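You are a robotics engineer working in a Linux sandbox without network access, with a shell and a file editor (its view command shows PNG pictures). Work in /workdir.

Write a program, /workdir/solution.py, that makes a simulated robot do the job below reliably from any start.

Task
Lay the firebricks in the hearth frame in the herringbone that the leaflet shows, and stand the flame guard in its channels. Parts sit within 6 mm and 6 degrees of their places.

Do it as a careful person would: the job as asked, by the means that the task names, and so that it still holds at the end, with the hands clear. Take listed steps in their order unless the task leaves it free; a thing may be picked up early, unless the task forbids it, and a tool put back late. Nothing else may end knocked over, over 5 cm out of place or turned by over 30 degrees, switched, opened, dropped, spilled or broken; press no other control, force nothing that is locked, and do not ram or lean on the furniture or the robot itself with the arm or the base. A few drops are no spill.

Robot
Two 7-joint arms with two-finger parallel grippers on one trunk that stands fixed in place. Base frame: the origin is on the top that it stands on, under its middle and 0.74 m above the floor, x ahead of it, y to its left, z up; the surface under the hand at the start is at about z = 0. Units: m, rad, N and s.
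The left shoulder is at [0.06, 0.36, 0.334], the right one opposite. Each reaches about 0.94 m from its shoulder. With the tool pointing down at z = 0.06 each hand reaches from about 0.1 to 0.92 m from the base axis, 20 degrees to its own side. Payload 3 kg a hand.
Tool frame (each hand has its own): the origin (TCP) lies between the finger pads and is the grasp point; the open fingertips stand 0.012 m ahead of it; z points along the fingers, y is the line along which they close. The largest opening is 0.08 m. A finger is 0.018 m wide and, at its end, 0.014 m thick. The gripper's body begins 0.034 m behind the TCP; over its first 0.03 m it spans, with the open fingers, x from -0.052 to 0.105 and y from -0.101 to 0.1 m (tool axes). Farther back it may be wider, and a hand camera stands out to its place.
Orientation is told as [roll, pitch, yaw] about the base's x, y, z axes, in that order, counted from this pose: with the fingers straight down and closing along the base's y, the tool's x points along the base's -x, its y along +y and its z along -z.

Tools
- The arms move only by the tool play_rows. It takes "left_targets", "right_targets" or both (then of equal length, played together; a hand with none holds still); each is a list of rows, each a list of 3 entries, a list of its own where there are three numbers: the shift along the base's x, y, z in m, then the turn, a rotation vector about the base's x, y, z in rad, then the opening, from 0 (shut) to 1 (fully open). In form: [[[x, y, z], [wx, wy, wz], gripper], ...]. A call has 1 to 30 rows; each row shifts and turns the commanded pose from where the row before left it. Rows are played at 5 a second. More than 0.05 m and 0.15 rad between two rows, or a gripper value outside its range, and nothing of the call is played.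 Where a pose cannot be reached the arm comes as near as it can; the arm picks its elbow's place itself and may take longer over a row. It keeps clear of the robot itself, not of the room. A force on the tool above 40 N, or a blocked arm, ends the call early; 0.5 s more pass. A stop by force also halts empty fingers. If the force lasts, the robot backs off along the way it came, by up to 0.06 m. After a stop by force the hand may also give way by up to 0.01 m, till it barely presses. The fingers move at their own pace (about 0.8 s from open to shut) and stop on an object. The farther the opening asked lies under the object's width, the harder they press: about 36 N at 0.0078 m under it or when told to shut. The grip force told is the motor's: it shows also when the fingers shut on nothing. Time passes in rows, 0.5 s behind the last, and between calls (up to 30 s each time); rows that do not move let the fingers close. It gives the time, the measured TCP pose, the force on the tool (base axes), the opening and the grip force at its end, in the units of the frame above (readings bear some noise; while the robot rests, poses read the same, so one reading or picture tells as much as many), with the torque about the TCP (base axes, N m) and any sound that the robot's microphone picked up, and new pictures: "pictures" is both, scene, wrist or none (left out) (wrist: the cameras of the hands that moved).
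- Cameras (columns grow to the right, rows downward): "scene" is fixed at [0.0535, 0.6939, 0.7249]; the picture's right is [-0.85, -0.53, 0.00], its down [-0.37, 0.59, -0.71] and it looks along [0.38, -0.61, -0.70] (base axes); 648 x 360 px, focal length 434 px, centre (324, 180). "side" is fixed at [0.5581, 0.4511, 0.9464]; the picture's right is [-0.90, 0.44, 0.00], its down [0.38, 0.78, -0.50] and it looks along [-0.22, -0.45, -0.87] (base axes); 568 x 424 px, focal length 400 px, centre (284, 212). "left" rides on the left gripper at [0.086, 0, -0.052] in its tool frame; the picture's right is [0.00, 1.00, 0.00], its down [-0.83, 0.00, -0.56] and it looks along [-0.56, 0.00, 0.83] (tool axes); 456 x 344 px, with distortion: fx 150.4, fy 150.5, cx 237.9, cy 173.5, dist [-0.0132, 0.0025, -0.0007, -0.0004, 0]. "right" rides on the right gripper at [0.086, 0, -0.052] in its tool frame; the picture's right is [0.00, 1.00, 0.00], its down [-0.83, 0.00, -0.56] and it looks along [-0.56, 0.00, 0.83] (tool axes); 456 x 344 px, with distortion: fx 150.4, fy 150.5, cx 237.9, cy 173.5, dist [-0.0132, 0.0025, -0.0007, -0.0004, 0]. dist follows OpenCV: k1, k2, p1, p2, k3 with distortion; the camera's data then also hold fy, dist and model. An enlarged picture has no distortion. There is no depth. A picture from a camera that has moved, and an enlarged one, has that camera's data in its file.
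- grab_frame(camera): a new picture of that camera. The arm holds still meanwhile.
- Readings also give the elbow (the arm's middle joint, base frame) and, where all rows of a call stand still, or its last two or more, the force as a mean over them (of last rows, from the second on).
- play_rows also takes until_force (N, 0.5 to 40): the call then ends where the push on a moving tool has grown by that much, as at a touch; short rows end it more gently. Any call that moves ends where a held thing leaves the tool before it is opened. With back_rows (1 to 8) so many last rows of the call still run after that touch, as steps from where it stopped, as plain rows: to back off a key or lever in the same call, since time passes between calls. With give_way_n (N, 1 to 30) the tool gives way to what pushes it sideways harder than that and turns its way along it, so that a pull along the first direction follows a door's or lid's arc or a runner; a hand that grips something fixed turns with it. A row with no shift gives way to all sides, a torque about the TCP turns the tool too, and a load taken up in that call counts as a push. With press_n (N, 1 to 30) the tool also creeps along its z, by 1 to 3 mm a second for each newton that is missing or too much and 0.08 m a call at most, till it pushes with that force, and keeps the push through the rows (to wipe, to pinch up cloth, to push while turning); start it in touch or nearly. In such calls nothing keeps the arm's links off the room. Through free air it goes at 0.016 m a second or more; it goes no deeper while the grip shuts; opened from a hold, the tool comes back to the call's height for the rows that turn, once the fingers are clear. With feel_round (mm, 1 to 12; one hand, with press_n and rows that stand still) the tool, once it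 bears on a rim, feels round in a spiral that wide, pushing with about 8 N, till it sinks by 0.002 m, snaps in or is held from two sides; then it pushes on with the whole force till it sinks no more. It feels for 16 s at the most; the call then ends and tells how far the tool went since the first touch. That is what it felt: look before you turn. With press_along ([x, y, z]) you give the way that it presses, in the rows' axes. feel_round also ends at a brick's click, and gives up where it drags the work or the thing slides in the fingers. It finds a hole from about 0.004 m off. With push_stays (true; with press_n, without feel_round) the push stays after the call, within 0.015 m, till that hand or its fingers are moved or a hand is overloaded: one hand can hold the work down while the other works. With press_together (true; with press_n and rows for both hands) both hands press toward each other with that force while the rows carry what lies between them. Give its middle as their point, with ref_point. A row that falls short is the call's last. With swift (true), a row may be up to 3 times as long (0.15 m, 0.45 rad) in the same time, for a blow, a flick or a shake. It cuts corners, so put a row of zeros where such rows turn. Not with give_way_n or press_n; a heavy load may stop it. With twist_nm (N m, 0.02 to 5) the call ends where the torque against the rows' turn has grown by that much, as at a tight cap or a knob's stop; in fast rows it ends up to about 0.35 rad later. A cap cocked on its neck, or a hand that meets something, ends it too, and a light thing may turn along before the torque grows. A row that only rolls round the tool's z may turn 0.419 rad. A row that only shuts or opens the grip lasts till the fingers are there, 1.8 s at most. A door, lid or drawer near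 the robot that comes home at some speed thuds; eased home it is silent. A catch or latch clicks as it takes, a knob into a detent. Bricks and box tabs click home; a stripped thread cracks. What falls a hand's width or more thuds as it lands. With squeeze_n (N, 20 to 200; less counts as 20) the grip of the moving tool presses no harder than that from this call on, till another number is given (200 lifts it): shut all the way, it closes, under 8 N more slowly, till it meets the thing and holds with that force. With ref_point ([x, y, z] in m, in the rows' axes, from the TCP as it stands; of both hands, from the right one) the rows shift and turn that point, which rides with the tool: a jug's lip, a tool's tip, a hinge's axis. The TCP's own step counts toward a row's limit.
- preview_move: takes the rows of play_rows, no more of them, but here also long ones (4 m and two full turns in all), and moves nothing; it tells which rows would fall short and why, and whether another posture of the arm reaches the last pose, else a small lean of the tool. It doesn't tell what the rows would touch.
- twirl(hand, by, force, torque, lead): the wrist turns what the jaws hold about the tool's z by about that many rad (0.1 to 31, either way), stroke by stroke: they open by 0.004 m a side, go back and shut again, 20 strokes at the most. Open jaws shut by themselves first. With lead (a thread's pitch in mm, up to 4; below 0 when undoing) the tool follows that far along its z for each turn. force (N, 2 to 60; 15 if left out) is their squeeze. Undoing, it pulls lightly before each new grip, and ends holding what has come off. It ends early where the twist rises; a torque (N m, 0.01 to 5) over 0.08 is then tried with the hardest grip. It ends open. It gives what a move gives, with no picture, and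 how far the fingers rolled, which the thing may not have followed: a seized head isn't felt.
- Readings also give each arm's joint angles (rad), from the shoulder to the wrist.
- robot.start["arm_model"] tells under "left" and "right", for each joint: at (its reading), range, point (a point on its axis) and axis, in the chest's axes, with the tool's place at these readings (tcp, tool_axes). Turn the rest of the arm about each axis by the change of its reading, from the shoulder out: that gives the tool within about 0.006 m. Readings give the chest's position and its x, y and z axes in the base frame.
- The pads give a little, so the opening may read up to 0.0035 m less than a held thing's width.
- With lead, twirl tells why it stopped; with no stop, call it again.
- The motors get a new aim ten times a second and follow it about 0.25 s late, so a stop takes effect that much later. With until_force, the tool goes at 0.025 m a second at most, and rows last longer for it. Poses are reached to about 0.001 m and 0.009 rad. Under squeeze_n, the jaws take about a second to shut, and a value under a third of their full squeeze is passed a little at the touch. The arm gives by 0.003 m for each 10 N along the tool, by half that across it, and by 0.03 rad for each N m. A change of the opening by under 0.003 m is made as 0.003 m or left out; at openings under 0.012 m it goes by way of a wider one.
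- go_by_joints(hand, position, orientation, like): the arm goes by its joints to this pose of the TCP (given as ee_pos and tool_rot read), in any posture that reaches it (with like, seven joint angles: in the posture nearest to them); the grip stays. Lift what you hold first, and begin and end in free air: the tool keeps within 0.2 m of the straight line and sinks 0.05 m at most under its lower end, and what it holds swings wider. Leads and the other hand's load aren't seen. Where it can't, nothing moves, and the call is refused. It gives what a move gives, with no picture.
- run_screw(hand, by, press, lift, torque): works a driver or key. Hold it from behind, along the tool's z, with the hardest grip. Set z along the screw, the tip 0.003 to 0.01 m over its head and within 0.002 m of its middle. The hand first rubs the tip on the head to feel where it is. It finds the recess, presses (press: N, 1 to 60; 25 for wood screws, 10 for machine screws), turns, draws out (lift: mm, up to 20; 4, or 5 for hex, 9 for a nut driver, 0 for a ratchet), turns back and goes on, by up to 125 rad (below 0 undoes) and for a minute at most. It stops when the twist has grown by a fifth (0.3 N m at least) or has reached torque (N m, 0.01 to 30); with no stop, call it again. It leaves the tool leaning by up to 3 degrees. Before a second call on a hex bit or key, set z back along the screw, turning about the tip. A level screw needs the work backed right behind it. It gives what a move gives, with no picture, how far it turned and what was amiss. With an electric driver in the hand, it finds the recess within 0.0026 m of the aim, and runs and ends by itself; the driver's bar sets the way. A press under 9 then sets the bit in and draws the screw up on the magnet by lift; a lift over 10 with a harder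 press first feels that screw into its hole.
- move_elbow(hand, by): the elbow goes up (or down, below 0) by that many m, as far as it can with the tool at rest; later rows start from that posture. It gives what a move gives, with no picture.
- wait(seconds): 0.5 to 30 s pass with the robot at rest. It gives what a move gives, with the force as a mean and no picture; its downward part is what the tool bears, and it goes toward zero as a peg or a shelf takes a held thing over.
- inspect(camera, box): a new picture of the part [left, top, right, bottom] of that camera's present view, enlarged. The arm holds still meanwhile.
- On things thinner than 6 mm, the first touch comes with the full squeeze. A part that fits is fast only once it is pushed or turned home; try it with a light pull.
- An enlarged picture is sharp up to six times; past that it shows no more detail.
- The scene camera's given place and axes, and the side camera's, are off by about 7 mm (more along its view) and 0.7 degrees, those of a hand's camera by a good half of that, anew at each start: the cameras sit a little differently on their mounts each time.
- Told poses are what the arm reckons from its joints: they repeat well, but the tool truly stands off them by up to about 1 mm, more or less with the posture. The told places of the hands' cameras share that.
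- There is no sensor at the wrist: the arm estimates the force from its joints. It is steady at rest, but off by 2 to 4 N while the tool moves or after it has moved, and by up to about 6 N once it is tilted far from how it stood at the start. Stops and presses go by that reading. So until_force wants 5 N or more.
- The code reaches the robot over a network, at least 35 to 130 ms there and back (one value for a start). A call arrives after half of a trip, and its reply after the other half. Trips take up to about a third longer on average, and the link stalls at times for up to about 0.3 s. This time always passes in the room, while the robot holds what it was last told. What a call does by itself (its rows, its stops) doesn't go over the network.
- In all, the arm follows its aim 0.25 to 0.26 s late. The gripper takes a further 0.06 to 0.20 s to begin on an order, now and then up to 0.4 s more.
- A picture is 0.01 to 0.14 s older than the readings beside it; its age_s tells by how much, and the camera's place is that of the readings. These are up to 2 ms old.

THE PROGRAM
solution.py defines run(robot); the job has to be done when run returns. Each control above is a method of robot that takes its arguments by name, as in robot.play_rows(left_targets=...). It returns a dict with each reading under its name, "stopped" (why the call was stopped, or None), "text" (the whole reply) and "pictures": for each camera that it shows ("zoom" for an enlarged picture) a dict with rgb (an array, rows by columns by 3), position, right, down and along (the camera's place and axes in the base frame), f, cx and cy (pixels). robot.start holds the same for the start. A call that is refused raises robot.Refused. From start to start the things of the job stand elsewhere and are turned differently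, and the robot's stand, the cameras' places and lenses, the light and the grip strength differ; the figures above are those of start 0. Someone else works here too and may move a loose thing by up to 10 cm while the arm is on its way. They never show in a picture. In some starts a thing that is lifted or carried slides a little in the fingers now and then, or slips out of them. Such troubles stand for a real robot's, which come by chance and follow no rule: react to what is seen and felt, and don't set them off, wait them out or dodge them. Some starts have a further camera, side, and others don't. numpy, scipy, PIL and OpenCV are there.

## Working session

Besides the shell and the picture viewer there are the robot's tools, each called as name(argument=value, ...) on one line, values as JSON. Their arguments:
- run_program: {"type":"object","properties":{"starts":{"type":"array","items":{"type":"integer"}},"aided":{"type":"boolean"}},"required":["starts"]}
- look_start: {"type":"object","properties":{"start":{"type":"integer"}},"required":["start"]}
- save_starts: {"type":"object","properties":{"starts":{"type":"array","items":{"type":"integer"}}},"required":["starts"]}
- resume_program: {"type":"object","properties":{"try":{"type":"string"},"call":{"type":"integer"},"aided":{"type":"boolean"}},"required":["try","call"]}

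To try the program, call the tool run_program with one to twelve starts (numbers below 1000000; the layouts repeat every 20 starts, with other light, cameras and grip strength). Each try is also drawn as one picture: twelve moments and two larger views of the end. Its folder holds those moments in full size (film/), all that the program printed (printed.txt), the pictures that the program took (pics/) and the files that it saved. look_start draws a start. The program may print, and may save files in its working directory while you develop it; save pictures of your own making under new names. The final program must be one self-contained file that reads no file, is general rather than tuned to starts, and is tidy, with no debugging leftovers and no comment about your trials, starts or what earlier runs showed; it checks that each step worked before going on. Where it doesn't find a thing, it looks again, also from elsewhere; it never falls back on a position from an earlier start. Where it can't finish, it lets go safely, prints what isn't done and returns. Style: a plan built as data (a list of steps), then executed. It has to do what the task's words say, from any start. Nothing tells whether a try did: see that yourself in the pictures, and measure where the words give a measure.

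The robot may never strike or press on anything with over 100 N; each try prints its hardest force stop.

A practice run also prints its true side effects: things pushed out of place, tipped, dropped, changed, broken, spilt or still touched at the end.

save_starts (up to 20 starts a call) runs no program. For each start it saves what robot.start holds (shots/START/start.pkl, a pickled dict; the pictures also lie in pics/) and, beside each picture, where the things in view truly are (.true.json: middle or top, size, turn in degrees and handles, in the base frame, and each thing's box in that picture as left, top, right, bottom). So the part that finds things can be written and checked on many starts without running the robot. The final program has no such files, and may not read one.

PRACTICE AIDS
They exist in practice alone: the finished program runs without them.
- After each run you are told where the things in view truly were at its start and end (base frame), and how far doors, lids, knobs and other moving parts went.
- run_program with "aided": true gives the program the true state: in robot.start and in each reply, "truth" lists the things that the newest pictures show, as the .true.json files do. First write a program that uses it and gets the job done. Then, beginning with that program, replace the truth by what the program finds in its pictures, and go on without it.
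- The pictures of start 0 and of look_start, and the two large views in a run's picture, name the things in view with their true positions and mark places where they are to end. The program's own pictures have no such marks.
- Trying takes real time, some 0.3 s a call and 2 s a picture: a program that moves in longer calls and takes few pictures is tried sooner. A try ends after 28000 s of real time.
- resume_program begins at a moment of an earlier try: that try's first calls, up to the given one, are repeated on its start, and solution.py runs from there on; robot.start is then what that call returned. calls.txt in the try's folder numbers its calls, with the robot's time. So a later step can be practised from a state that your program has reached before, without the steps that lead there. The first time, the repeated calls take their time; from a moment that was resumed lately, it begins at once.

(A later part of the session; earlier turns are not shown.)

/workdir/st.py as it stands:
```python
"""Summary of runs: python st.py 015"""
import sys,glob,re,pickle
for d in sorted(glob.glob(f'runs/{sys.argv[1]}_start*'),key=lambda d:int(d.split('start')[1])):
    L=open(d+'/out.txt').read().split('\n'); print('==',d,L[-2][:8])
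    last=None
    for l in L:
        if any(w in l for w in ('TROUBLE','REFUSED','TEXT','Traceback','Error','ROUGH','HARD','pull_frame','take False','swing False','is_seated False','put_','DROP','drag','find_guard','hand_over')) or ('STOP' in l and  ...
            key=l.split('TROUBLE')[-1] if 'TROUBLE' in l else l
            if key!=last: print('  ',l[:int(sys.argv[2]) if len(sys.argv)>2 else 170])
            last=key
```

run_program(starts=[68,69,70,71,72,73], aided=true)

```text
start 68: the program ran to its end; ended at 1346 s after 1029 calls; force stops 1, the hardest at 40 N; side effects: none; picture: runs/043_start68/film.png
truly, at the start (base frame, m): hearth frame middle [0.35, -0.06, 0.015], turned 98.0 degrees; long firebrick middle [0.353, -0.464, 0.019], turned -26.0 degrees; square firebrick middle [0.449, -0.438, 0.019], turned -73.0 degrees; long firebrick middle [0.325, -0.297, 0.019], turned -87.0 degrees; square firebrick middle [0.411, -0.308, 0.019], turned -87.0 degrees; long firebrick middle [0.215, -0.439, 0.019], turned 139.0 degrees; long firebrick middle [0.24, -0.302, 0.019], turned -87.0 degrees; long firebrick middle [0.226, 0.356, 0.019], turned 62.0 degrees; long firebrick middle [0.544, 0.244, 0.016], turned 123.0 degrees; long firebrick middle [0.241, 0.198, 0.019], turned 34.0 degrees; square firebrick middle [0.349, 0.191, 0.019], turned -148.0 degrees; square firebrick middle [0.48, 0.377, 0.019], turned -61.0 degrees; long firebrick middle [0.331, 0.354, 0.019], turned -92.0 degrees; flame guard middle [0.493, -0.354, 0.038], turned -87.0 degrees; parts board middle [0.359, -0.361, 0.017], turned -87.0 degrees; firebrick hearth leaflet middle [0.641, -0.05, 0.133], turned -90.0 degrees
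truly, at the end (base frame, m): hearth frame middle [0.35, -0.06, 0.015], turned 98.0 degrees; long firebrick middle [0.373, -0.157, 0.015], turned 7.0 degrees; square firebrick middle [0.285, -0.069, 0.015], turned 7.0 degrees; long firebrick middle [0.402, -0.003, 0.015], turned 7.0 degrees; square firebrick middle [0.419, 0.05, 0.015], turned -83.0 degrees; long firebrick middle [0.331, -0.038, 0.015], turned -82.0 degrees; long firebrick middle [0.317, -0.115, 0.015], turned 8.0 degrees; long firebrick middle [0.274, 0.005, 0.015], turned 97.0 degrees; long firebrick middle [0.444, -0.124, 0.015], turned 98.0 degrees; long firebrick middle [0.345, 0.04, 0.015], turned 7.0 degrees; square firebrick middle [0.299, -0.169, 0.015], turned -172.0 degrees; square firebrick middle [0.433, -0.049, 0.015], turned -81.0 degrees; long firebrick middle [0.387, -0.081, 0.015], turned -82.0 degrees; flame guard middle [0.245, -0.075, 0.034], turned -82.0 degrees; parts board middle [0.36, -0.361, 0.017], turned -87.0 degrees
lay brick 2: the left hand has lost what it held
lay brick 2: the left hand has lost what it held
lay brick 3: the left hand has lost what it held
lay brick 8: dropped
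lay brick 10: dropped
lay brick 10: the left hand was stopped in row 7 (left hand): the force on the tool passed its limit at 40 N (the readings are from after the stop); the commanded pose is now the measured one
lay brick 10: dropped
lay brick 11: dropped
lay brick 12: the left hand has lost what it held
stand the guard: dropped
The hearth is finished.

start 69: the program ran to its end; ended at 1527 s after 1025 calls; force stops 0; side effects: none; picture: runs/043_start69/film.png
truly, at the start (base frame, m): hearth frame middle [0.349, 0.064, 0.015], turned -17.0 degrees; long firebrick middle [0.232, -0.391, 0.019], turned -14.0 degrees; square firebrick middle [0.434, -0.351, 0.019], turned 9.0 degrees; long firebrick middle [0.368, -0.225, 0.019], turned 33.0 degrees; square firebrick middle [0.342, -0.352, 0.019], turned -58.0 degrees; long firebrick middle [0.223, -0.308, 0.019], turned 0.0 degrees; long firebrick middle [0.203, -0.16, 0.018], turned -5.0 degrees; long firebrick middle [0.345, 0.299, 0.019], turned -90.0 degrees; long firebrick middle [0.345, 0.431, 0.019], turned -90.0 degrees; long firebrick middle [0.207, 0.282, 0.018], turned -126.0 degrees; square firebrick middle [0.21, 0.402, 0.018], turned -40.0 degrees; square firebrick middle [0.529, 0.399, 0.019], turned 156.0 degrees; long firebrick middle [0.434, 0.506, 0.018], turned -113.0 degrees; flame guard middle [0.51, -0.265, 0.038], turned -90.0 degrees; firebrick hearth leaflet middle [0.641, 0.05, 0.133], turned -90.0 degrees; parts board middle [0.375, 0.365, 0.004], turned -90.0 degrees
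truly, at the end (base frame, m): hearth frame middle [0.349, 0.064, 0.015], turned -17.0 degrees; long firebrick middle [0.378, 0.072, 0.015], turned 164.0 degrees; square firebrick middle [0.366, 0.127, 0.015], turned -17.0 degrees; long firebrick middle [0.253, 0.004, 0.015], turned -17.0 degrees; square firebrick middle [0.421, -0.047, 0.015], turned -16.0 degrees; long firebrick middle [0.314, 0.038, 0.015], turned 163.0 degrees; long firebrick middle [0.25, 0.083, 0.015], turned -106.0 degrees; long firebrick middle [0.442, 0.025, 0.015], turned -107.0 degrees; long firebrick middle [0.312, 0.118, 0.015], turned 73.0 degrees; long firebrick middle [0.141, 0.238, 0.011], turned -125.0 degrees; square firebrick middle [0.271, 0.155, 0.015], turned -17.0 degrees; square firebrick middle [0.323, -0.017, 0.015], turned 73.0 degrees; long firebrick middle [0.38, -0.008, 0.015], turned -106.0 degrees; flame guard middle [0.38, 0.165, 0.034], turned -17.0 degrees; parts board middle [0.375, 0.365, 0.004], turned -90.0 degrees
lay brick 2: the left hand has lost what it held
lay brick 3: the left hand has lost what it held
lay brick 5: the right hand has lost what it held
lay brick 5: the right hand has lost what it held
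lay brick 9: dropped
lay brick 11: the brick is not where it was
lay brick 11: there is no room to take it, nor to draw it clear
lay brick 11: there is no room to take it, nor to draw it clear
lay brick 11: there is no room to take it, nor to draw it clear
lay brick 11: there is no room to take it, nor to draw it clear
lay brick 11: there is no room to take it, nor to draw it clear
lay brick 12: the left hand has lost what it held
stand the guard: dropped
Not done: lay brick 11, check the hearth

start 70: the program ran to its end; ended at 1183 s after 889 calls; force stops 0; side effects: none; picture: runs/043_start70/film.png
truly, at the start (base frame, m): hearth frame middle [0.327, -0.034, 0.015], turned -176.0 degrees; long firebrick middle [0.342, -0.417, 0.019], turned 94.0 degrees; square firebrick middle [0.434, -0.484, 0.019], turned 44.0 degrees; long firebrick middle [0.345, -0.299, 0.019], turned -90.0 degrees; square firebrick middle [0.221, -0.371, 0.019], turned -37.0 degrees; long firebrick middle [0.229, -0.501, 0.018], turned -120.0 degrees; long firebrick middle [0.205, -0.227, 0.017], turned 134.0 degrees; long firebrick middle [0.345, 0.199, 0.019], turned -90.0 degrees; long firebrick middle [0.303, 0.329, 0.019], turned 41.0 degrees; long firebrick middle [0.211, 0.206, 0.019], turned 44.0 degrees; square firebrick middle [0.546, 0.219, 0.017], turned -138.0 degrees; square firebrick middle [0.432, 0.25, 0.019], turned 83.0 degrees; long firebrick middle [0.507, 0.364, 0.019], turned 88.0 degrees; flame guard middle [0.51, -0.365, 0.038], turned -90.0 degrees; firebrick hearth leaflet middle [0.641, -0.05, 0.133], turned -90.0 degrees; parts board middle [0.375, 0.265, 0.004], turned -90.0 degrees
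truly, at the end (base frame, m): hearth frame middle [0.327, -0.034, 0.015], turned -176.0 degrees; long firebrick middle [0.425, -0.016, 0.015], turned -86.0 degrees; square firebrick middle [0.221, 0.043, 0.015], turned -176.0 degrees; long firebrick middle [0.272, 0.021, 0.015], turned -86.0 degrees; square firebrick middle [0.432, -0.093, 0.015], turned 4.0 degrees; long firebrick middle [0.302, -0.051, 0.015], turned -176.0 degrees; long firebrick middle [0.256, -0.105, 0.015], turned -176.0 degrees; long firebrick middle [0.225, -0.032, 0.015], turned -86.0 degrees; long firebrick middle [0.349, 0.002, 0.015], turned -176.0 degrees; long firebrick middle [0.379, -0.071, 0.015], turned 94.0 degrees; square firebrick middle [0.331, -0.1, 0.015], turned -86.0 degrees; square firebrick middle [0.32, 0.051, 0.015], turned -176.0 degrees; long firebrick middle [0.396, 0.056, 0.015], turned 4.0 degrees; flame guard middle [0.334, -0.14, 0.034], turned 4.0 degrees; parts board middle [0.375, -0.365, 0.017], turned -90.0 degrees
lay brick 4: the right hand has lost what it held
lay brick 5: the right hand has lost what it held
lay brick 11: dropped
lay brick 9: the brick does not go into its place
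lay brick 12: dropped
stand the guard: dropped
The hearth is finished.

start 71: the program ran to its end; ended at 1121 s after 877 calls; force stops 0; side effects: none; picture: runs/043_start71/film.png
truly, at the start (base frame, m): hearth frame middle [0.343, -0.041, 0.015], turned -85.0 degrees; long firebrick middle [0.284, -0.486, 0.019], turned 40.0 degrees; square firebrick middle [0.361, -0.381, 0.019], turned -15.0 degrees; long firebrick middle [0.328, -0.273, 0.019], turned -54.0 degrees; square firebrick middle [0.46, -0.39, 0.019], turned -133.0 degrees; long firebrick middle [0.226, -0.394, 0.019], turned 1.0 degrees; long firebrick middle [0.216, -0.257, 0.019], turned -78.0 degrees; long firebrick middle [0.36, 0.191, 0.019], turned -3.0 degrees; long firebrick middle [0.387, 0.369, 0.019], turned 71.0 degrees; long firebrick middle [0.234, 0.215, 0.019], turned -52.0 degrees; square firebrick middle [0.48, 0.297, 0.019], turned -152.0 degrees; square firebrick middle [0.489, 0.382, 0.019], turned 42.0 degrees; long firebrick middle [0.257, 0.331, 0.019], turned -92.0 degrees; flame guard middle [0.51, -0.365, 0.038], turned -90.0 degrees; firebrick hearth leaflet middle [0.641, -0.05, 0.133], turned -90.0 degrees; parts board middle [0.375, -0.365, 0.017], turned -90.0 degrees
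truly, at the end (base frame, m): hearth frame middle [0.343, -0.041, 0.015], turned -85.0 degrees; long firebrick middle [0.414, -0.111, 0.015], turned 95.0 degrees; square firebrick middle [0.409, -0.036, 0.015], turned 5.0 degrees; long firebrick middle [0.253, 0.026, 0.015], turned -85.0 degrees; square firebrick middle [0.4, 0.065, 0.015], turned -86.0 degrees; long firebrick middle [0.36, -0.063, 0.015], turned 94.0 degrees; long firebrick middle [0.379, 0.013, 0.015], turned 4.0 degrees; long firebrick middle [0.287, -0.095, 0.015], turned 4.0 degrees; long firebrick middle [0.341, -0.143, 0.015], turned 5.0 degrees; long firebrick middle [0.307, -0.018, 0.015], turned -86.0 degrees; square firebrick middle [0.267, -0.148, 0.015], turned -175.0 degrees; square firebrick middle [0.259, -0.048, 0.015], turned 4.0 degrees; long firebrick middle [0.326, 0.059, 0.015], turned 4.0 degrees; flame guard middle [0.448, -0.032, 0.034], turned -85.0 degrees; parts board middle [0.374, -0.365, 0.017], turned -90.0 degrees
lay brick 3: dropped
lay brick 9: the left hand has lost what it held
lay brick 9: dropped
lay brick 10: dropped
lay brick 10: the brick does not go into its place
lay brick 11: dropped
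lay brick 12: dropped
stand the guard: dropped
The hearth is finished.

start 72: the program ran to its end; ended at 1054 s after 832 calls; force stops 0; side effects: none; picture: runs/043_start72/film.png
truly, at the start (base frame, m): hearth frame middle [0.351, -0.074, 0.015], turned -90.0 degrees; long firebrick middle [0.344, -0.482, 0.019], turned -90.0 degrees; square firebrick middle [0.408, -0.447, 0.019], turned 173.0 degrees; long firebrick middle [0.343, -0.35, 0.019], turned -90.0 degrees; square firebrick middle [0.405, -0.368, 0.019], turned -86.0 degrees; long firebrick middle [0.234, -0.552, 0.018], turned 68.0 degrees; long firebrick middle [0.239, -0.301, 0.019], turned 64.0 degrees; long firebrick middle [0.403, 0.208, 0.019], turned 160.0 degrees; long firebrick middle [0.324, 0.311, 0.019], turned -87.0 degrees; long firebrick middle [0.219, 0.216, 0.019], turned 74.0 degrees; square firebrick middle [0.235, 0.321, 0.019], turned -61.0 degrees; square firebrick middle [0.542, 0.192, 0.016], turned 148.0 degrees; long firebrick middle [0.464, 0.352, 0.019], turned -172.0 degrees; flame guard middle [0.509, -0.415, 0.038], turned -90.0 degrees; firebrick hearth leaflet middle [0.641, -0.1, 0.133], turned -90.0 degrees; parts board middle [0.357, 0.246, 0.004], turned -87.0 degrees
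truly, at the end (base frame, m): hearth frame middle [0.351, -0.074, 0.015], turned -90.0 degrees; long firebrick middle [0.368, -0.1, 0.015], turned 90.0 degrees; square firebrick middle [0.266, -0.175, 0.015], turned -180.0 degrees; long firebrick middle [0.341, -0.175, 0.015], turned -180.0 degrees; square firebrick middle [0.418, -0.075, 0.015], turned -90.0 degrees; long firebrick middle [0.418, -0.15, 0.015], turned 90.0 degrees; long firebrick middle [0.342, 0.025, 0.015], turned 180.0 degrees; long firebrick middle [0.291, -0.125, 0.015], turned 180.0 degrees; long firebrick middle [0.317, -0.05, 0.015], turned -89.0 degrees; long firebrick middle [0.392, -0.025, 0.015], turned 0.0 degrees; square firebrick middle [0.417, 0.025, 0.015], turned -90.0 degrees; square firebrick middle [0.268, -0.075, 0.015], turned 90.0 degrees; long firebrick middle [0.266, 0.0, 0.015], turned 90.0 degrees; flame guard middle [0.457, -0.074, 0.034], turned -90.0 degrees; parts board middle [0.373, -0.416, 0.017], turned -90.0 degrees
lay brick 2: dropped
lay brick 4: dropped
lay brick 4: dropped
lay brick 4: dropped
lay brick 7: dropped
lay brick 7: dropped
lay brick 8: the brick is not where it was
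stand the guard: dropped
The hearth is finished.

start 73: the program ran to its end; ended at 801 s after 598 calls; force stops 0; side effects: none; picture: runs/043_start73/film.png
truly, at the start (base frame, m): hearth frame middle [0.328, -0.034, 0.015], turned 178.0 degrees; long firebrick middle [0.341, -0.441, 0.019], turned -86.0 degrees; square firebrick middle [0.424, -0.419, 0.019], turned -86.0 degrees; long firebrick middle [0.331, -0.309, 0.019], turned -86.0 degrees; square firebrick middle [0.433, -0.327, 0.019], turned -38.0 degrees; long firebrick middle [0.276, -0.48, 0.019], turned 94.0 degrees; long firebrick middle [0.232, -0.282, 0.019], turned 158.0 degrees; long firebrick middle [0.538, 0.273, 0.019], turned 159.0 degrees; long firebrick middle [0.393, 0.247, 0.019], turned -9.0 degrees; long firebrick middle [0.21, 0.233, 0.018], turned -133.0 degrees; square firebrick middle [0.491, 0.171, 0.019], turned 77.0 degrees; square firebrick middle [0.379, 0.386, 0.019], turned 115.0 degrees; long firebrick middle [0.213, 0.356, 0.019], turned -157.0 degrees; flame guard middle [0.501, -0.364, 0.038], turned -86.0 degrees; firebrick hearth leaflet middle [0.641, -0.05, 0.133], turned -90.0 degrees; parts board middle [0.375, 0.265, 0.004], turned -90.0 degrees
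truly, at the end (base frame, m): hearth frame middle [0.328, -0.034, 0.015], turned 178.0 degrees; long firebrick middle [0.429, -0.029, 0.015], turned 87.0 degrees; square firebrick middle [0.325, -0.098, 0.015], turned -2.0 degrees; long firebrick middle [0.228, -0.021, 0.015], turned -93.0 degrees; square firebrick middle [0.425, -0.105, 0.015], turned -2.0 degrees; long firebrick middle [0.376, -0.078, 0.015], turned -93.0 degrees; long firebrick middle [0.354, 0.0, 0.015], turned 177.0 degrees; long firebrick middle [0.28, 0.027, 0.015], turned -92.0 degrees; long firebrick middle [0.406, 0.047, 0.015], turned -3.0 degrees; long firebrick middle [0.249, -0.097, 0.015], turned 178.0 degrees; square firebrick middle [0.331, 0.05, 0.015], turned 87.0 degrees; square firebrick middle [0.232, 0.054, 0.015], turned 87.0 degrees; long firebrick middle [0.302, -0.048, 0.015], turned 178.0 degrees; flame guard middle [0.324, -0.139, 0.034], turned 178.0 degrees; parts board middle [0.366, -0.373, 0.017], turned -86.0 degrees
stand the guard: dropped
The hearth is finished.
```

```bash
cd /workdir && python sc.py 043 && python st.py 043 160 | grep -v "waits True" | head -80; wc -l src/*.py
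```

```text
043_start68 OK  cells 20 max 1.5mm 1deg z0 guard [  0.2   0.  180. ] calls 1029 t 1346 The hearth is finished.
043_start69 BAD cells 18 max 14.6mm 18deg z4 guard [0.4 0.  0. ] calls 1025 t 1527 Not done: lay brick 11, check the hearth
043_start70 OK  cells 20 max 2.3mm 0deg z0 guard [0.5 0.  0. ] calls 889 t 1183 The hearth is finished.
043_start71 OK  cells 20 max 2.4mm 1deg z0 guard [0.6 0.  0. ] calls 877 t 1121 The hearth is finished.
043_start72 OK  cells 20 max 1.4mm 1deg z0 guard [0. 0. 3.] calls 832 t 1054 The hearth is finished.
043_start73 OK  cells 20 max 2.1mm 1deg z0 guard [1. 0. 0.] calls 598 t 801 The hearth is finished.
== runs/043_start68 [1029] s
   [101] STOP play_rows stopped in row 4 (left hand): the held thing left the tool; the commanded pose is now the measured one
   [101] take TROUBLE the left hand has lost what it held
   [149] STOP play_rows stopped in row 13 (left hand): the held thing left the tool; the commanded pose is now the measured one
   [149] bring TROUBLE the left hand has lost what it held
   [221] STOP play_rows stopped in row 5 (left hand): the held thing left the tool; the commanded pose is now the measured one
   [221] take TROUBLE the left hand has lost what it held
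   [446] DROP at (315.7,-115.2,22.9 y7.7 t0.1) clay
   [446] let_in TROUBLE dropped
   [530] DROP at (325.2,-155.7,60.2 y78.6 t0.5) clay
   [530] bring TROUBLE dropped
   [565] STOP play_rows stopped in row 7 (left hand): the force on the tool passed its limit at 40 N (the readings are from after the stop); the commanded pose is 
   [565] drag TROUBLE the left hand was stopped in row 7 (left hand): the force on the tool passed its limit at 40 N (the readings are from after the stop); the co
   [603] take False opening 0.061 q[ 0.7  0.8  0.5  1.8 -0.6  0.9 -0.1] 7s
   [618] DROP at (301.2,-108.1,60.1 y-84.1 t10.9) clay
   [618] bring TROUBLE dropped
   [681] choose ROUGH right cost 2.35 room 5.9 brick (224.2,355.6,18.5 y-117.3 t0.3) tool (-3.3,1.2,9.5 y159.9 t17.2) aside 0.0 8s
   [711] put_aside (344.3,-356.1,64.4 y70.2 t17.1) 19s
   [755] DROP at (294.9,-112.7,60.5 y-90.0 t0.3) clay
   [755] bring TROUBLE dropped
   [831] STOP play_rows stopped in row 3 (left hand): the held thing left the tool; the commanded pose is now the measured one
   [831] bring TROUBLE the left hand has lost what it held
   [919] DROP at (448.3,-301.1,87.5 y93.9 t0.1) mirror
   [950] find_guard (450.6,-346.0,9.2 y94.1 t88.4) m1.00/464 err[ 1.6  0.  -0.8] 0.1/-1.6 waits False truth [([0.449, -0.346, 0.01], -86.0, 90, [0.008, 0.011])] 59
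   [977] hand_over left (331.6,20.6,273.6 y-163.1 t51.0) (420.4,7.3,261.2 y-0.3 t46.7) m0.99/182 err[0.4 2.3 1.2] -0.3/-86.3 19s
== runs/043_start69 [1025] s
   [105] STOP play_rows stopped in row 22 (left hand): the held thing left the tool; the commanded pose is now the measured one
   [105] bring TROUBLE the left hand has lost what it held
   [184] STOP play_rows stopped in row 6 (left hand): the held thing left the tool; the commanded pose is now the measured one
   [184] bring TROUBLE the left hand has lost what it held
   [292] STOP play_rows stopped in row 5 (right hand): the held thing left the tool; the commanded pose is now the measured one
   [292] take TROUBLE the right hand has lost what it held
   [338] STOP play_rows stopped in row 13 (right hand): the held thing left the tool; the commanded pose is now the measured one
   [338] bring TROUBLE the right hand has lost what it held
   [516] DROP at (311.9,-148.9,59.7 y-90.6 t0.1) clay
   [516] bring TROUBLE dropped
   [608] choose ROUGH right cost 3.49 room 5.2 brick (206.3,282.3,17.9 y53.3 t6.4) tool (16.1,-1.7,9.5 y151.4 t17.2) aside 0.0 7s
   [616] take TROUBLE the brick is not where it was
   [647] drag TROUBLE there is no room to take it, nor to draw it clear
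   [678] drag TROUBLE there is no room to take it, nor to draw it clear
   [709] drag TROUBLE there is no room to take it, nor to draw it clear
   [740] drag TROUBLE there is no room to take it, nor to draw it clear
   [771] drag TROUBLE there is no room to take it, nor to draw it clear
   [802] choose ROUGH left cost 1.60 room 2.0 brick (210.0,402.4,18.5 y51.1 t12.9) tool (8.6,0.0,6.4 y180.0 t45.8) aside 0.0 6s
   [813] STOP play_rows stopped in row 11 (left hand): the held thing left the tool; the commanded pose is now the measured one
   [813] put_aside TROUBLE the left hand has lost what it held
   [897] DROP at (482.3,-175.3,86.1 y105.1 t0.2) mirror
   [930] find_guard (504.4,-243.0,36.2 y94.3 t0.8) m0.98/307 err[ 1.4 -2.  -1.8] 0.3/0.8 waits False truth [([0.503, -0.241, 0.038], -86.0, 0, [0.008, 0.068])] 50s
== runs/043_start70 [889] sw
   [200] STOP play_rows stopped in row 16 (right hand): the held thing left the tool; the commanded pose is now the measured one
   [200] bring TROUBLE the right hand has lost what it held
   [278] STOP play_rows stopped in row 4 (right hand): the held thing left the tool; the commanded pose is now the measured one
   [278] bring TROUBLE the right hand has lost what it held
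   [454] REFUSED go_by_joints it found no way there; nothing moved
   [454] swing False right -> [ 0.5  0.2  0.3  2.6  0.3  0.7 -2.6] off 2.075 2s
   [457] REFUSED go_by_joints it found no way there; nothing moved
   [457] swing False right -> [ 1.   0.2 -0.1  2.6  0.5  0.7 -2.7] off 2.088 2s
   [458] REFUSED go_by_joints it found no way there; nothing moved
   [458] swing False right -> [-0.2  0.3  1.   2.6  0.   0.7 -2.4] off 2.521 0s
   [458] swing False right -> [-0.   0.4  0.8  2.6 -0.   0.6 -2.4] off 2.545 0s
   [458] swing False right -> [ 0.8  0.2  0.1  2.6  0.4  0.7 -2.7] off 2.107 0s
   [458] swing False right -> [ 0.3  0.3  0.5  2.6  0.2  0.6 -2.6] off 2.327 0s
   [459] REFUSED go_by_joints it found no way there; nothing moved
   [459] swing False right -> [ 1.6  0.  -0.7  2.6  0.4  0.9 -2.6] off 2.167 0s
   [514] choose ROUGH left cost 2.74 room 5.4 brick (204.7,-227.3,18.0 y-45.7 t8.0) tool (16.3,1.2,9.5 y-159.9 t17.2) aside 0.0 10s
   [531] DROP at (282.2,7.1,54.0 y-67.0 t0.1) clay
   [531] put_aside TROUBLE dropped
   [566] is_seated False off(1.4,-0.2,4.5 y0.7 t8.0) 2(272.4,20.4,19.6 y-84.9 t8.0) m0.72/74 err[ 0.4 -0.6  4.6] 1.1/8.0 0s
   [566] is_seated False off(1.2,-1.3,5.7 y0.0 t9.3) 2(301.9,-49.8,20.8 y-175.5 t9.4) m0.52/205 err[-0.1  1.2  5.8] 0.5/9.4 1s
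   [566] is_seated False off(3.1,-0.5,9.2 y-179.9 t7.4) 2(300.1,-50.8,24.4 y4.6 t7.5) m0.62/248 err[-1.9  0.2  9.4] 0.6/7.5 0s
   [612] let_in TROUBLE the left hand was stopped in row 5 (left hand): the force on the tool changed by as much as was asked; the commanded pose now lies on the r
   [618] let_in TROUBLE the left hand was stopped in row 6 (left hand): the force on the tool changed by as much as was asked; the commanded pose now lies on the r
   [632] let_in TROUBLE the left hand was stopped in row 4 (left hand): the force on the tool changed by as much as was asked; the commanded pose now lies on the r
   [637] let_in TROUBLE the left hand was stopped in row 6 (left hand): the force on the tool changed by as much as was asked; the commanded pose now lies on the r
   [650] bring TROUBLE the brick does not go into its place
   [655] DROP at (338.3,117.2,52.8 y-178.4 t0.1) clay
   [655] put_aside TROUBLE dropped
   [691] is_seated False off(1.3,-1.0,3.0 y0.3 t7.0) 1(319.6,51.3,17.7 y-175.3 t7.1) m0.47/118 err[-0.4  0.3  2.7] 0.7/7.1 1s
   [739] DROP at (432.3,-94.0,43.9 y-85.9 t0.2) clay
   [739] bring TROUBLE dropped
    32 src/a_head.py
   149 src/b_geom.py
   159 src/c_arm.py
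   132 src/d_things.py
   215 src/e_view.py
   264 src/f_find.py
   312 src/g_hand.py
   224 src/h_survey.py
    74 src/hh_worker.py
   302 src/i_bricks.py
   191 src/j_guard.py
    91 src/k_run.py
  2145 total
```

```bash
cd /workdir && cat src/a_head.py src/b_geom.py src/c_arm.py
```

```text
"""Lays the firebricks in the hearth frame as the leaflet shows and stands the flame guard in its channels.

The job is a list of steps (see make_plan), which run() works through. All things are found with
the two hand cameras: a coarse search in a plan view, then a fit of their edges. Lengths are in
metres, angles in radians, and a pose is a 4 x 4 matrix in the base frame.
"""
import itertools
from collections.abc import Callable
from contextlib import suppress
from dataclasses import dataclass, field, replace
from functools import partial

import cv2
import numpy as np
from scipy.spatial.transform import Rotation

HANDS = ("left", "right")
UP = np.array([0.0, 0.0, 1.0])


class Trouble(Exception):
    """A step did not work out."""


class Touch(Trouble):
    """A move was ended by a force."""


class Refusal(Trouble):
    """The robot would not make a move."""


# ---------------------------------------------------------------------------------- geometry

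def pose(position=(0, 0, 0), turn=(0, 0, 0)):
    """The pose with this position and rotation vector."""
    result = np.eye(4)
    result[:3, :3] = cv2.Rodrigues(np.array(turn, float))[0]
    result[:3, 3] = position
    return result


def flat_pose(x, y, z, yaw=0.0):
    return pose((x, y, z), (0, 0, yaw))


def shifted(a, by):
    return pose(by) @ a


def raised(a, by):
    return shifted(a, by * UP)


def backed(tool, by):
    return tool @ pose((0, 0, -by))


def inverse(a):
    result = np.eye(4)
    result[:3, :3] = a[:3, :3].T
    result[:3, 3] = -a[:3, :3].T @ a[:3, 3]
    return result


def tidy(a):
    """The pose without the rounding errors that products pile up."""
    return pose(a[:3, 3], Rotation.from_matrix(a[:3, :3]).as_rotvec())


def apply(a, points):
    return np.asarray(points) @ a[:3, :3].T + a[:3, 3]


def turn_between(a, b):
    """The rotation vector, in base axes, that takes pose a to pose b."""
    return Rotation.from_matrix(b[:3, :3] @ a[:3, :3].T).as_rotvec()


def angle(a, b):
    return float(np.linalg.norm(turn_between(a, b)))


def distance(a, b):
    return float(np.linalg.norm(a[:3, 3] - b[:3, 3]))


def yaw_of(a):
    return float(np.arctan2(a[1, 0], a[0, 0]))


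def tilt_of(a):
    return float(np.arccos(min(1.0, abs(a[2, 2]))))


def levelled(a):
    return flat_pose(*a[:3, 3], yaw_of(a))


def wrap(angle, period=2 * np.pi):
    return (angle + period / 2) % period - period / 2


def unit(v):
    return v / np.linalg.norm(v, axis=-1, keepdims=True)


FINGERS_DOWN = pose(turn=(0, np.pi, 0))
CORNERS = np.array(list(itertools.product((-1.0, 1.0), repeat=3)))
FILLING = np.array(list(itertools.product(np.linspace(-1, 1, 9), np.linspace(-1, 1, 9), (-1.0, 1.0))))


def tool_pose(x, y, z, yaw=0.0, pitch=0.0):
    """A tool pose; a positive pitch turns the hand camera toward straight down."""
    return flat_pose(x, y, z, yaw) @ pose(turn=(0, pitch, 0)) @ FINGERS_DOWN


class Boxes:
    """A set of oriented boxes."""

    def __init__(self, poses=(), halves=()):
        self.poses = np.array(poses, float).reshape(-1, 4, 4)
        self.halves = np.array(halves, float).reshape(-1, 3)

    @classmethod
    def spanning(cls, *spans):
        """Boxes from spans (x0, x1, y0, y1, z0, z1)."""
        spans = np.array(spans, float).reshape(-1, 3, 2)
        return cls([pose(s.mean(1)) for s in spans], np.abs(spans[..., 1] - spans[..., 0]) / 2)

    def __len__(self):
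        return len(self.poses)

    def __add__(self, other):
        return Boxes(np.concatenate([self.poses, other.poses]), np.concatenate([self.halves, other.halves]))

    def at(self, a):
        return Boxes(a @ self.poses, self.halves)

    def grown(self, by):
        return Boxes(self.poses, self.halves + by)

    def corners(self):
        return np.concatenate([apply(a, CORNERS * half) for a, half in zip(self.poses, self.halves)])

    def local(self, points):
        """Points (..., 3) in the axes of each box: (..., box, 3)."""
        return np.einsum("...bi,bij->...bj", points[..., None, :] - self.poses[:, :3, 3], self.poses[:, :3, :3])

    def distance_to(self, points):
        """The signed distance from each point to the nearest box."""
        if not len(self):
            return np.ones(points.shape[:-1])
        over = np.abs(self.local(points)) - self.halves
        return (np.linalg.norm(np.maximum(over, 0), axis=-1) + np.minimum(over.max(-1), 0)).min(-1)

    def gap_to(self, other):
        """The smallest gap between the two sets along a separating axis; negative where they overlap."""
        if not len(self) or not len(other):
            return 1.0
        a, b = np.broadcast_arrays(self.poses[:, None, :3, :3].swapaxes(2, 3), other.poses[None, :, :3, :3].swapaxes(2, 3))
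        crossed = np.cross(a[:, :, :, None], b[:, :, None]).reshape(len(self), len(other), 9, 3)
        axes = np.concatenate([a, b, crossed], 2)
        length = np.linalg.norm(axes, axis=-1)
        between = other.poses[None, :, :3, 3] - self.poses[:, None, :3, 3]
        gap = (np.abs(axes @ between[..., None]) - np.abs(axes @ a.swapaxes(2, 3)) @ self.halves[:, None, :, None]
               - np.abs(axes @ b.swapaxes(2, 3)) @ other.halves[None, :, :, None])[..., 0]
        return float(np.where(length > 1e-3, gap / np.maximum(length, 1e-3), -1.0).max(-1).min())

    def hide(self, points, eye):
        """Which of the points are hidden from the eye by a box."""
        hidden = np.zeros(len(points), bool)
        for chunk in np.array_split(np.arange(len(points)), len(points) // 4000 + 1):
            start = self.local(eye)[..., None]
            way = self.poses[:, :3, :3].swapaxes(1, 2) @ (points[chunk] - eye).T + 1e-12
            low, high = (-self.halves[..., None] - start) / way, (self.halves[..., None] - start) / way
            enter, leave = np.minimum(low, high).max(1), np.maximum(low, high).min(1)
            hidden[chunk] = ((enter < leave) & (leave > 0) & (enter < 1)).any(0)
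        return hidden


# ---------------------------------------------------------------------------------- the arms

FINGERTIP = 0.012
MAX_OPENING = 0.08
HAND_BODY = Boxes.spanning((-0.021, 0.021, -0.101, 0.101, -0.060, -0.034), (-0.031, 0.031, -0.103, 0.103, -0.105, -0.060),
                           (-0.052, -0.028, -0.022, 0.022, -0.090, -0.040), (0.030, 0.080, -0.012, 0.012, -0.105, -0.060),
                           (0.072, 0.112, -0.022, 0.022, -0.088, -0.044))


def finger_boxes(opening):
    """The pads and the shanks of the fingers, in the tool frame."""
    y = opening / 2
    return Boxes.spanning(*[span for s in (-1, 1) for span in (
        (-0.009, 0.009, s * y, s * (y + 0.014), -0.009, FINGERTIP),
        (-0.011, 0.011, s * (y + 0.003), s * (y + 0.027), -0.034, -0.009))])


def spin(axis, angles):
    """Rotation matrices about one axis."""
    cross = np.cross(np.eye(3), axis)
    angles = np.asarray(angles)[..., None, None]
    return np.eye(3) + np.sin(angles) * cross + (1 - np.cos(angles)) * (cross @ cross)


def angle_about(axis, a, b):
    """The turn about the axis that takes vectors a to vectors b."""
    a, b = a - (a @ axis)[..., None] * axis, b - (b @ axis)[..., None] * axis
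    return np.arctan2(np.cross(a, b) @ axis, (a * b).sum(-1))


def two_turns(first, second, a, b, sign):
    """Angles about two perpendicular axes with spin(first) spin(second) a = b; NaN where there are none."""
    rest = (a * a).sum(-1) - (b @ first) ** 2 - (a @ second) ** 2
    rest = sign * np.sqrt(np.where(rest >= 0, rest, np.nan))
    middle = (b @ first)[..., None] * first + (a @ second)[..., None] * second + rest[..., None] * np.cross(first, second)
    return angle_about(first, middle, b), angle_about(second, a, middle)


class Arm:
    """Kinematics of one arm with a spherical shoulder, and its links as strings of balls."""

    def __init__(self, model, chest):
        self.rest = np.array(model["at"])
        self.low, self.high = np.array(model["range"]).T
        self.points = apply(chest, model["point"])
        self.axes = unit(np.array(model["axis"]) @ chest[:3, :3].T)
        tool = pose(model["tcp"])
        tool[:3, :3] = Rotation.from_matrix(np.array(model["tool_axes"]).T).as_matrix()
        self.tool = chest @ tool
        self.shoulder = self.points[0]
        self.links, self.centres, self.radii = self._balls()

    def _balls(self):
        shoulder, _, upper, elbow, wrist, _, flange = self.points
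        axes, ahead = self.axes, self.tool[:3, 2]
        forearm = axes[4] * np.sign(axes[4] @ (wrist - elbow))
        root = wrist - forearm * (forearm @ (wrist - elbow))
        side = -axes[5] * np.sign(axes[5, 1] * shoulder[1])
        head = flange + ahead * (ahead @ (wrist - flange))
        tcp, across, camera = self.tool[:3, 3], self.tool[:3, 1], self.tool[:3, 0]
        strings = [(0, shoulder - 0.30 * UP, shoulder - 0.22 * UP, 0.075, 3), (0, shoulder - 0.18 * UP, shoulder - 0.06 * UP, 0.062, 4),
                   (1, shoulder - 0.07 * axes[1], shoulder + 0.07 * axes[1], 0.062, 3),
                   (2, shoulder + 0.25 * (upper - shoulder), shoulder + 0.8 * (upper - shoulder), 0.064, 4),
                   (3, elbow - 0.072 * axes[3], elbow + 0.072 * axes[3], 0.062, 3),
                   (4, root + 0.06 * forearm, root + 0.17 * forearm, 0.062, 3),
                   (5, root + 0.22 * forearm + 0.05 * side, wrist + 0.075 * side, 0.045, 4),
                   (6, wrist, head - 0.01 * ahead, 0.058, 3), (7, head + 0.05 * ahead, head + 0.085 * ahead, 0.052, 2),
                   (8, tcp - 0.068 * ahead - 0.075 * across, tcp - 0.068 * ahead + 0.075 * across, 0.04, 5),
                   (8, tcp - 0.066 * ahead - 0.03 * camera, tcp - 0.066 * ahead + 0.09 * camera, 0.03, 4),
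                   (8, tcp - 0.008 * ahead - 0.04 * across, tcp - 0.008 * ahead + 0.04 * across, 0.02, 3)]
        balls = [(link, a + t * (b - a), radius) for link, a, b, radius, count in strings for t in np.linspace(0, 1, count)]
        return (np.array(column) for column in zip(*balls))

    def _motions(self, joints):
        """How each link has moved from the rest posture: (..., link, 4, 4)."""
        motion = np.broadcast_to(np.eye(4), joints.shape[:-1] + (4, 4))
        motions = [motion]
        for k in range(7):
            step = np.array(motions[0])
            step[..., :3, :3] = spin(self.axes[k], joints[..., k] - self.rest[k])
            step[..., :3, 3] = self.points[k] - step[..., :3, :3] @ self.points[k]
            motion = motion @ step
            motions.append(motion)
        return np.stack(motions + [motion], -3)

    def forward(self, joints):
        return self._motions(np.asarray(joints))[..., 7, :, :] @ self.tool

    def balls(self, joints):
        motions = self._motions(np.asarray(joints))[..., self.links, :, :]
        return (motions[..., :3, :3] @ self.centres[..., None])[..., 0] + motions[..., :3, 3]

    def postures(self, target, margin=0.06):
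        """All sets of joint angles that reach the target, for a range of angles of the last joint."""
        axes, shoulder, elbow, wrist, flange = self.axes, *self.points[[0, 3, 4, 6]]
        last = np.linspace(self.low[6] + margin, self.high[6] - margin, 72) - self.rest[6]
        whole = target @ inverse(self.tool)
        undo = spin(axes[6], -last)
        turn = whole[:3, :3] @ undo
        reach = apply(whole, undo @ (wrist - flange) + flange) - shoulder
        fore, back = (v - (v @ axes[3]) * axes[3] for v in (wrist - elbow, shoulder - elbow))
        cosine = (fore @ fore + back @ back - (reach ** 2).sum(-1)) / (2 * np.linalg.norm(fore) * np.linalg.norm(back))
        folded = angle_about(axes[3], fore, back)
        bend = folded - np.sign(folded) * np.arccos(np.where(np.abs(cosine) <= 1, cosine, np.nan))
        bent = spin(axes[3], bend)
        seen_from_forearm = (wrist - elbow) + (elbow - shoulder) @ bent
        seen_from_hand = (reach[:, None] @ turn)[:, 0]
        branches = []
        for wrist_sign, shoulder_sign in itertools.product((1, -1), repeat=2):
            fifth, sixth = two_turns(axes[4], axes[5], seen_from_hand, seen_from_forearm, wrist_sign)
            inner = turn @ spin(axes[5], -sixth) @ spin(axes[4], -fifth) @ bent.swapaxes(1, 2)
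            first, second = two_turns(axes[0], axes[1], axes[2], inner @ axes[2], shoulder_sign)
            third = angle_about(axes[2], axes[1], spin(axes[1], -second) @ spin(axes[0], -first) @ inner @ axes[1])
            branches.append(np.stack([first, second, third, bend, fifth, sixth, last], -1))
        middle = (self.low + self.high) / 2
        joints = middle + wrap(np.array(branches) + self.rest - middle)
        return joints[((joints >= self.low + margin - 1e-6) & (joints <= self.high - margin + 1e-6)).all(-1)]

    def track(self, joints, poses, margin=0.05):
        """The postures in which the arm would follow the poses with the least motion; None where a joint ends."""
        postures = []
        for target in poses:
            for _ in range(12):
                motions = self._motions(joints)
                tool = motions[7] @ self.tool
                miss = np.r_[target[:3, 3] - tool[:3, 3], 0.3 * turn_between(tool, target)]
                if np.linalg.norm(miss) < 0.0005:
                    break
                axes = (motions[:7, :3, :3] @ self.axes[..., None])[..., 0]
                points = (motions[:7, :3, :3] @ self.points[..., None])[..., 0] + motions[:7, :3, 3]
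                effect = np.c_[np.cross(axes, tool[:3, 3] - points), 0.3 * axes].T
                for _ in range(2):
                    step = effect.T @ np.linalg.solve(effect @ effect.T + 2e-5 * np.eye(6), miss)
                    step *= min(1.0, 0.25 / np.abs(step).max())
                    effect[:, (joints + step < self.low + margin) | (joints + step > self.high - margin)] = 0
                joints = joints + step
            else:
                return None
            postures.append(joints)
        return np.array(postures)

    def own_gap(self, joints, balls):
        """The gap between the arm's outer links and its own base and upper arm."""
        inner, outer = self.links <= 2, (self.links >= 5) & (self.links <= 7)
        gaps = (np.linalg.norm(balls[..., inner, None, :] - balls[..., None, outer, :], axis=-1)
                - self.radii[inner, None] - self.radii[outer]).min((-1, -2))
        tool = self.forward(joints)
        local = (balls[..., inner, :] - tool[..., None, :3, 3]) @ tool[..., :3, :3]
        return np.minimum(gaps, (HAND_BODY.distance_to(local) - self.radii[inner]).min(-1))

    def gap_to_balls(self, joints, balls, centres, radii):
        """The gap between this arm and the balls of the other one."""
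        links = self.links <= 7
        gaps = (np.linalg.norm(balls[..., links, None, :] - centres, axis=-1) - self.radii[links, None] - radii).min((-1, -2))
        tool = self.forward(joints)
        local = (centres - tool[..., None, :3, 3]) @ tool[..., :3, :3]
        return np.minimum(gaps, (HAND_BODY.distance_to(local) - radii).min(-1))
```

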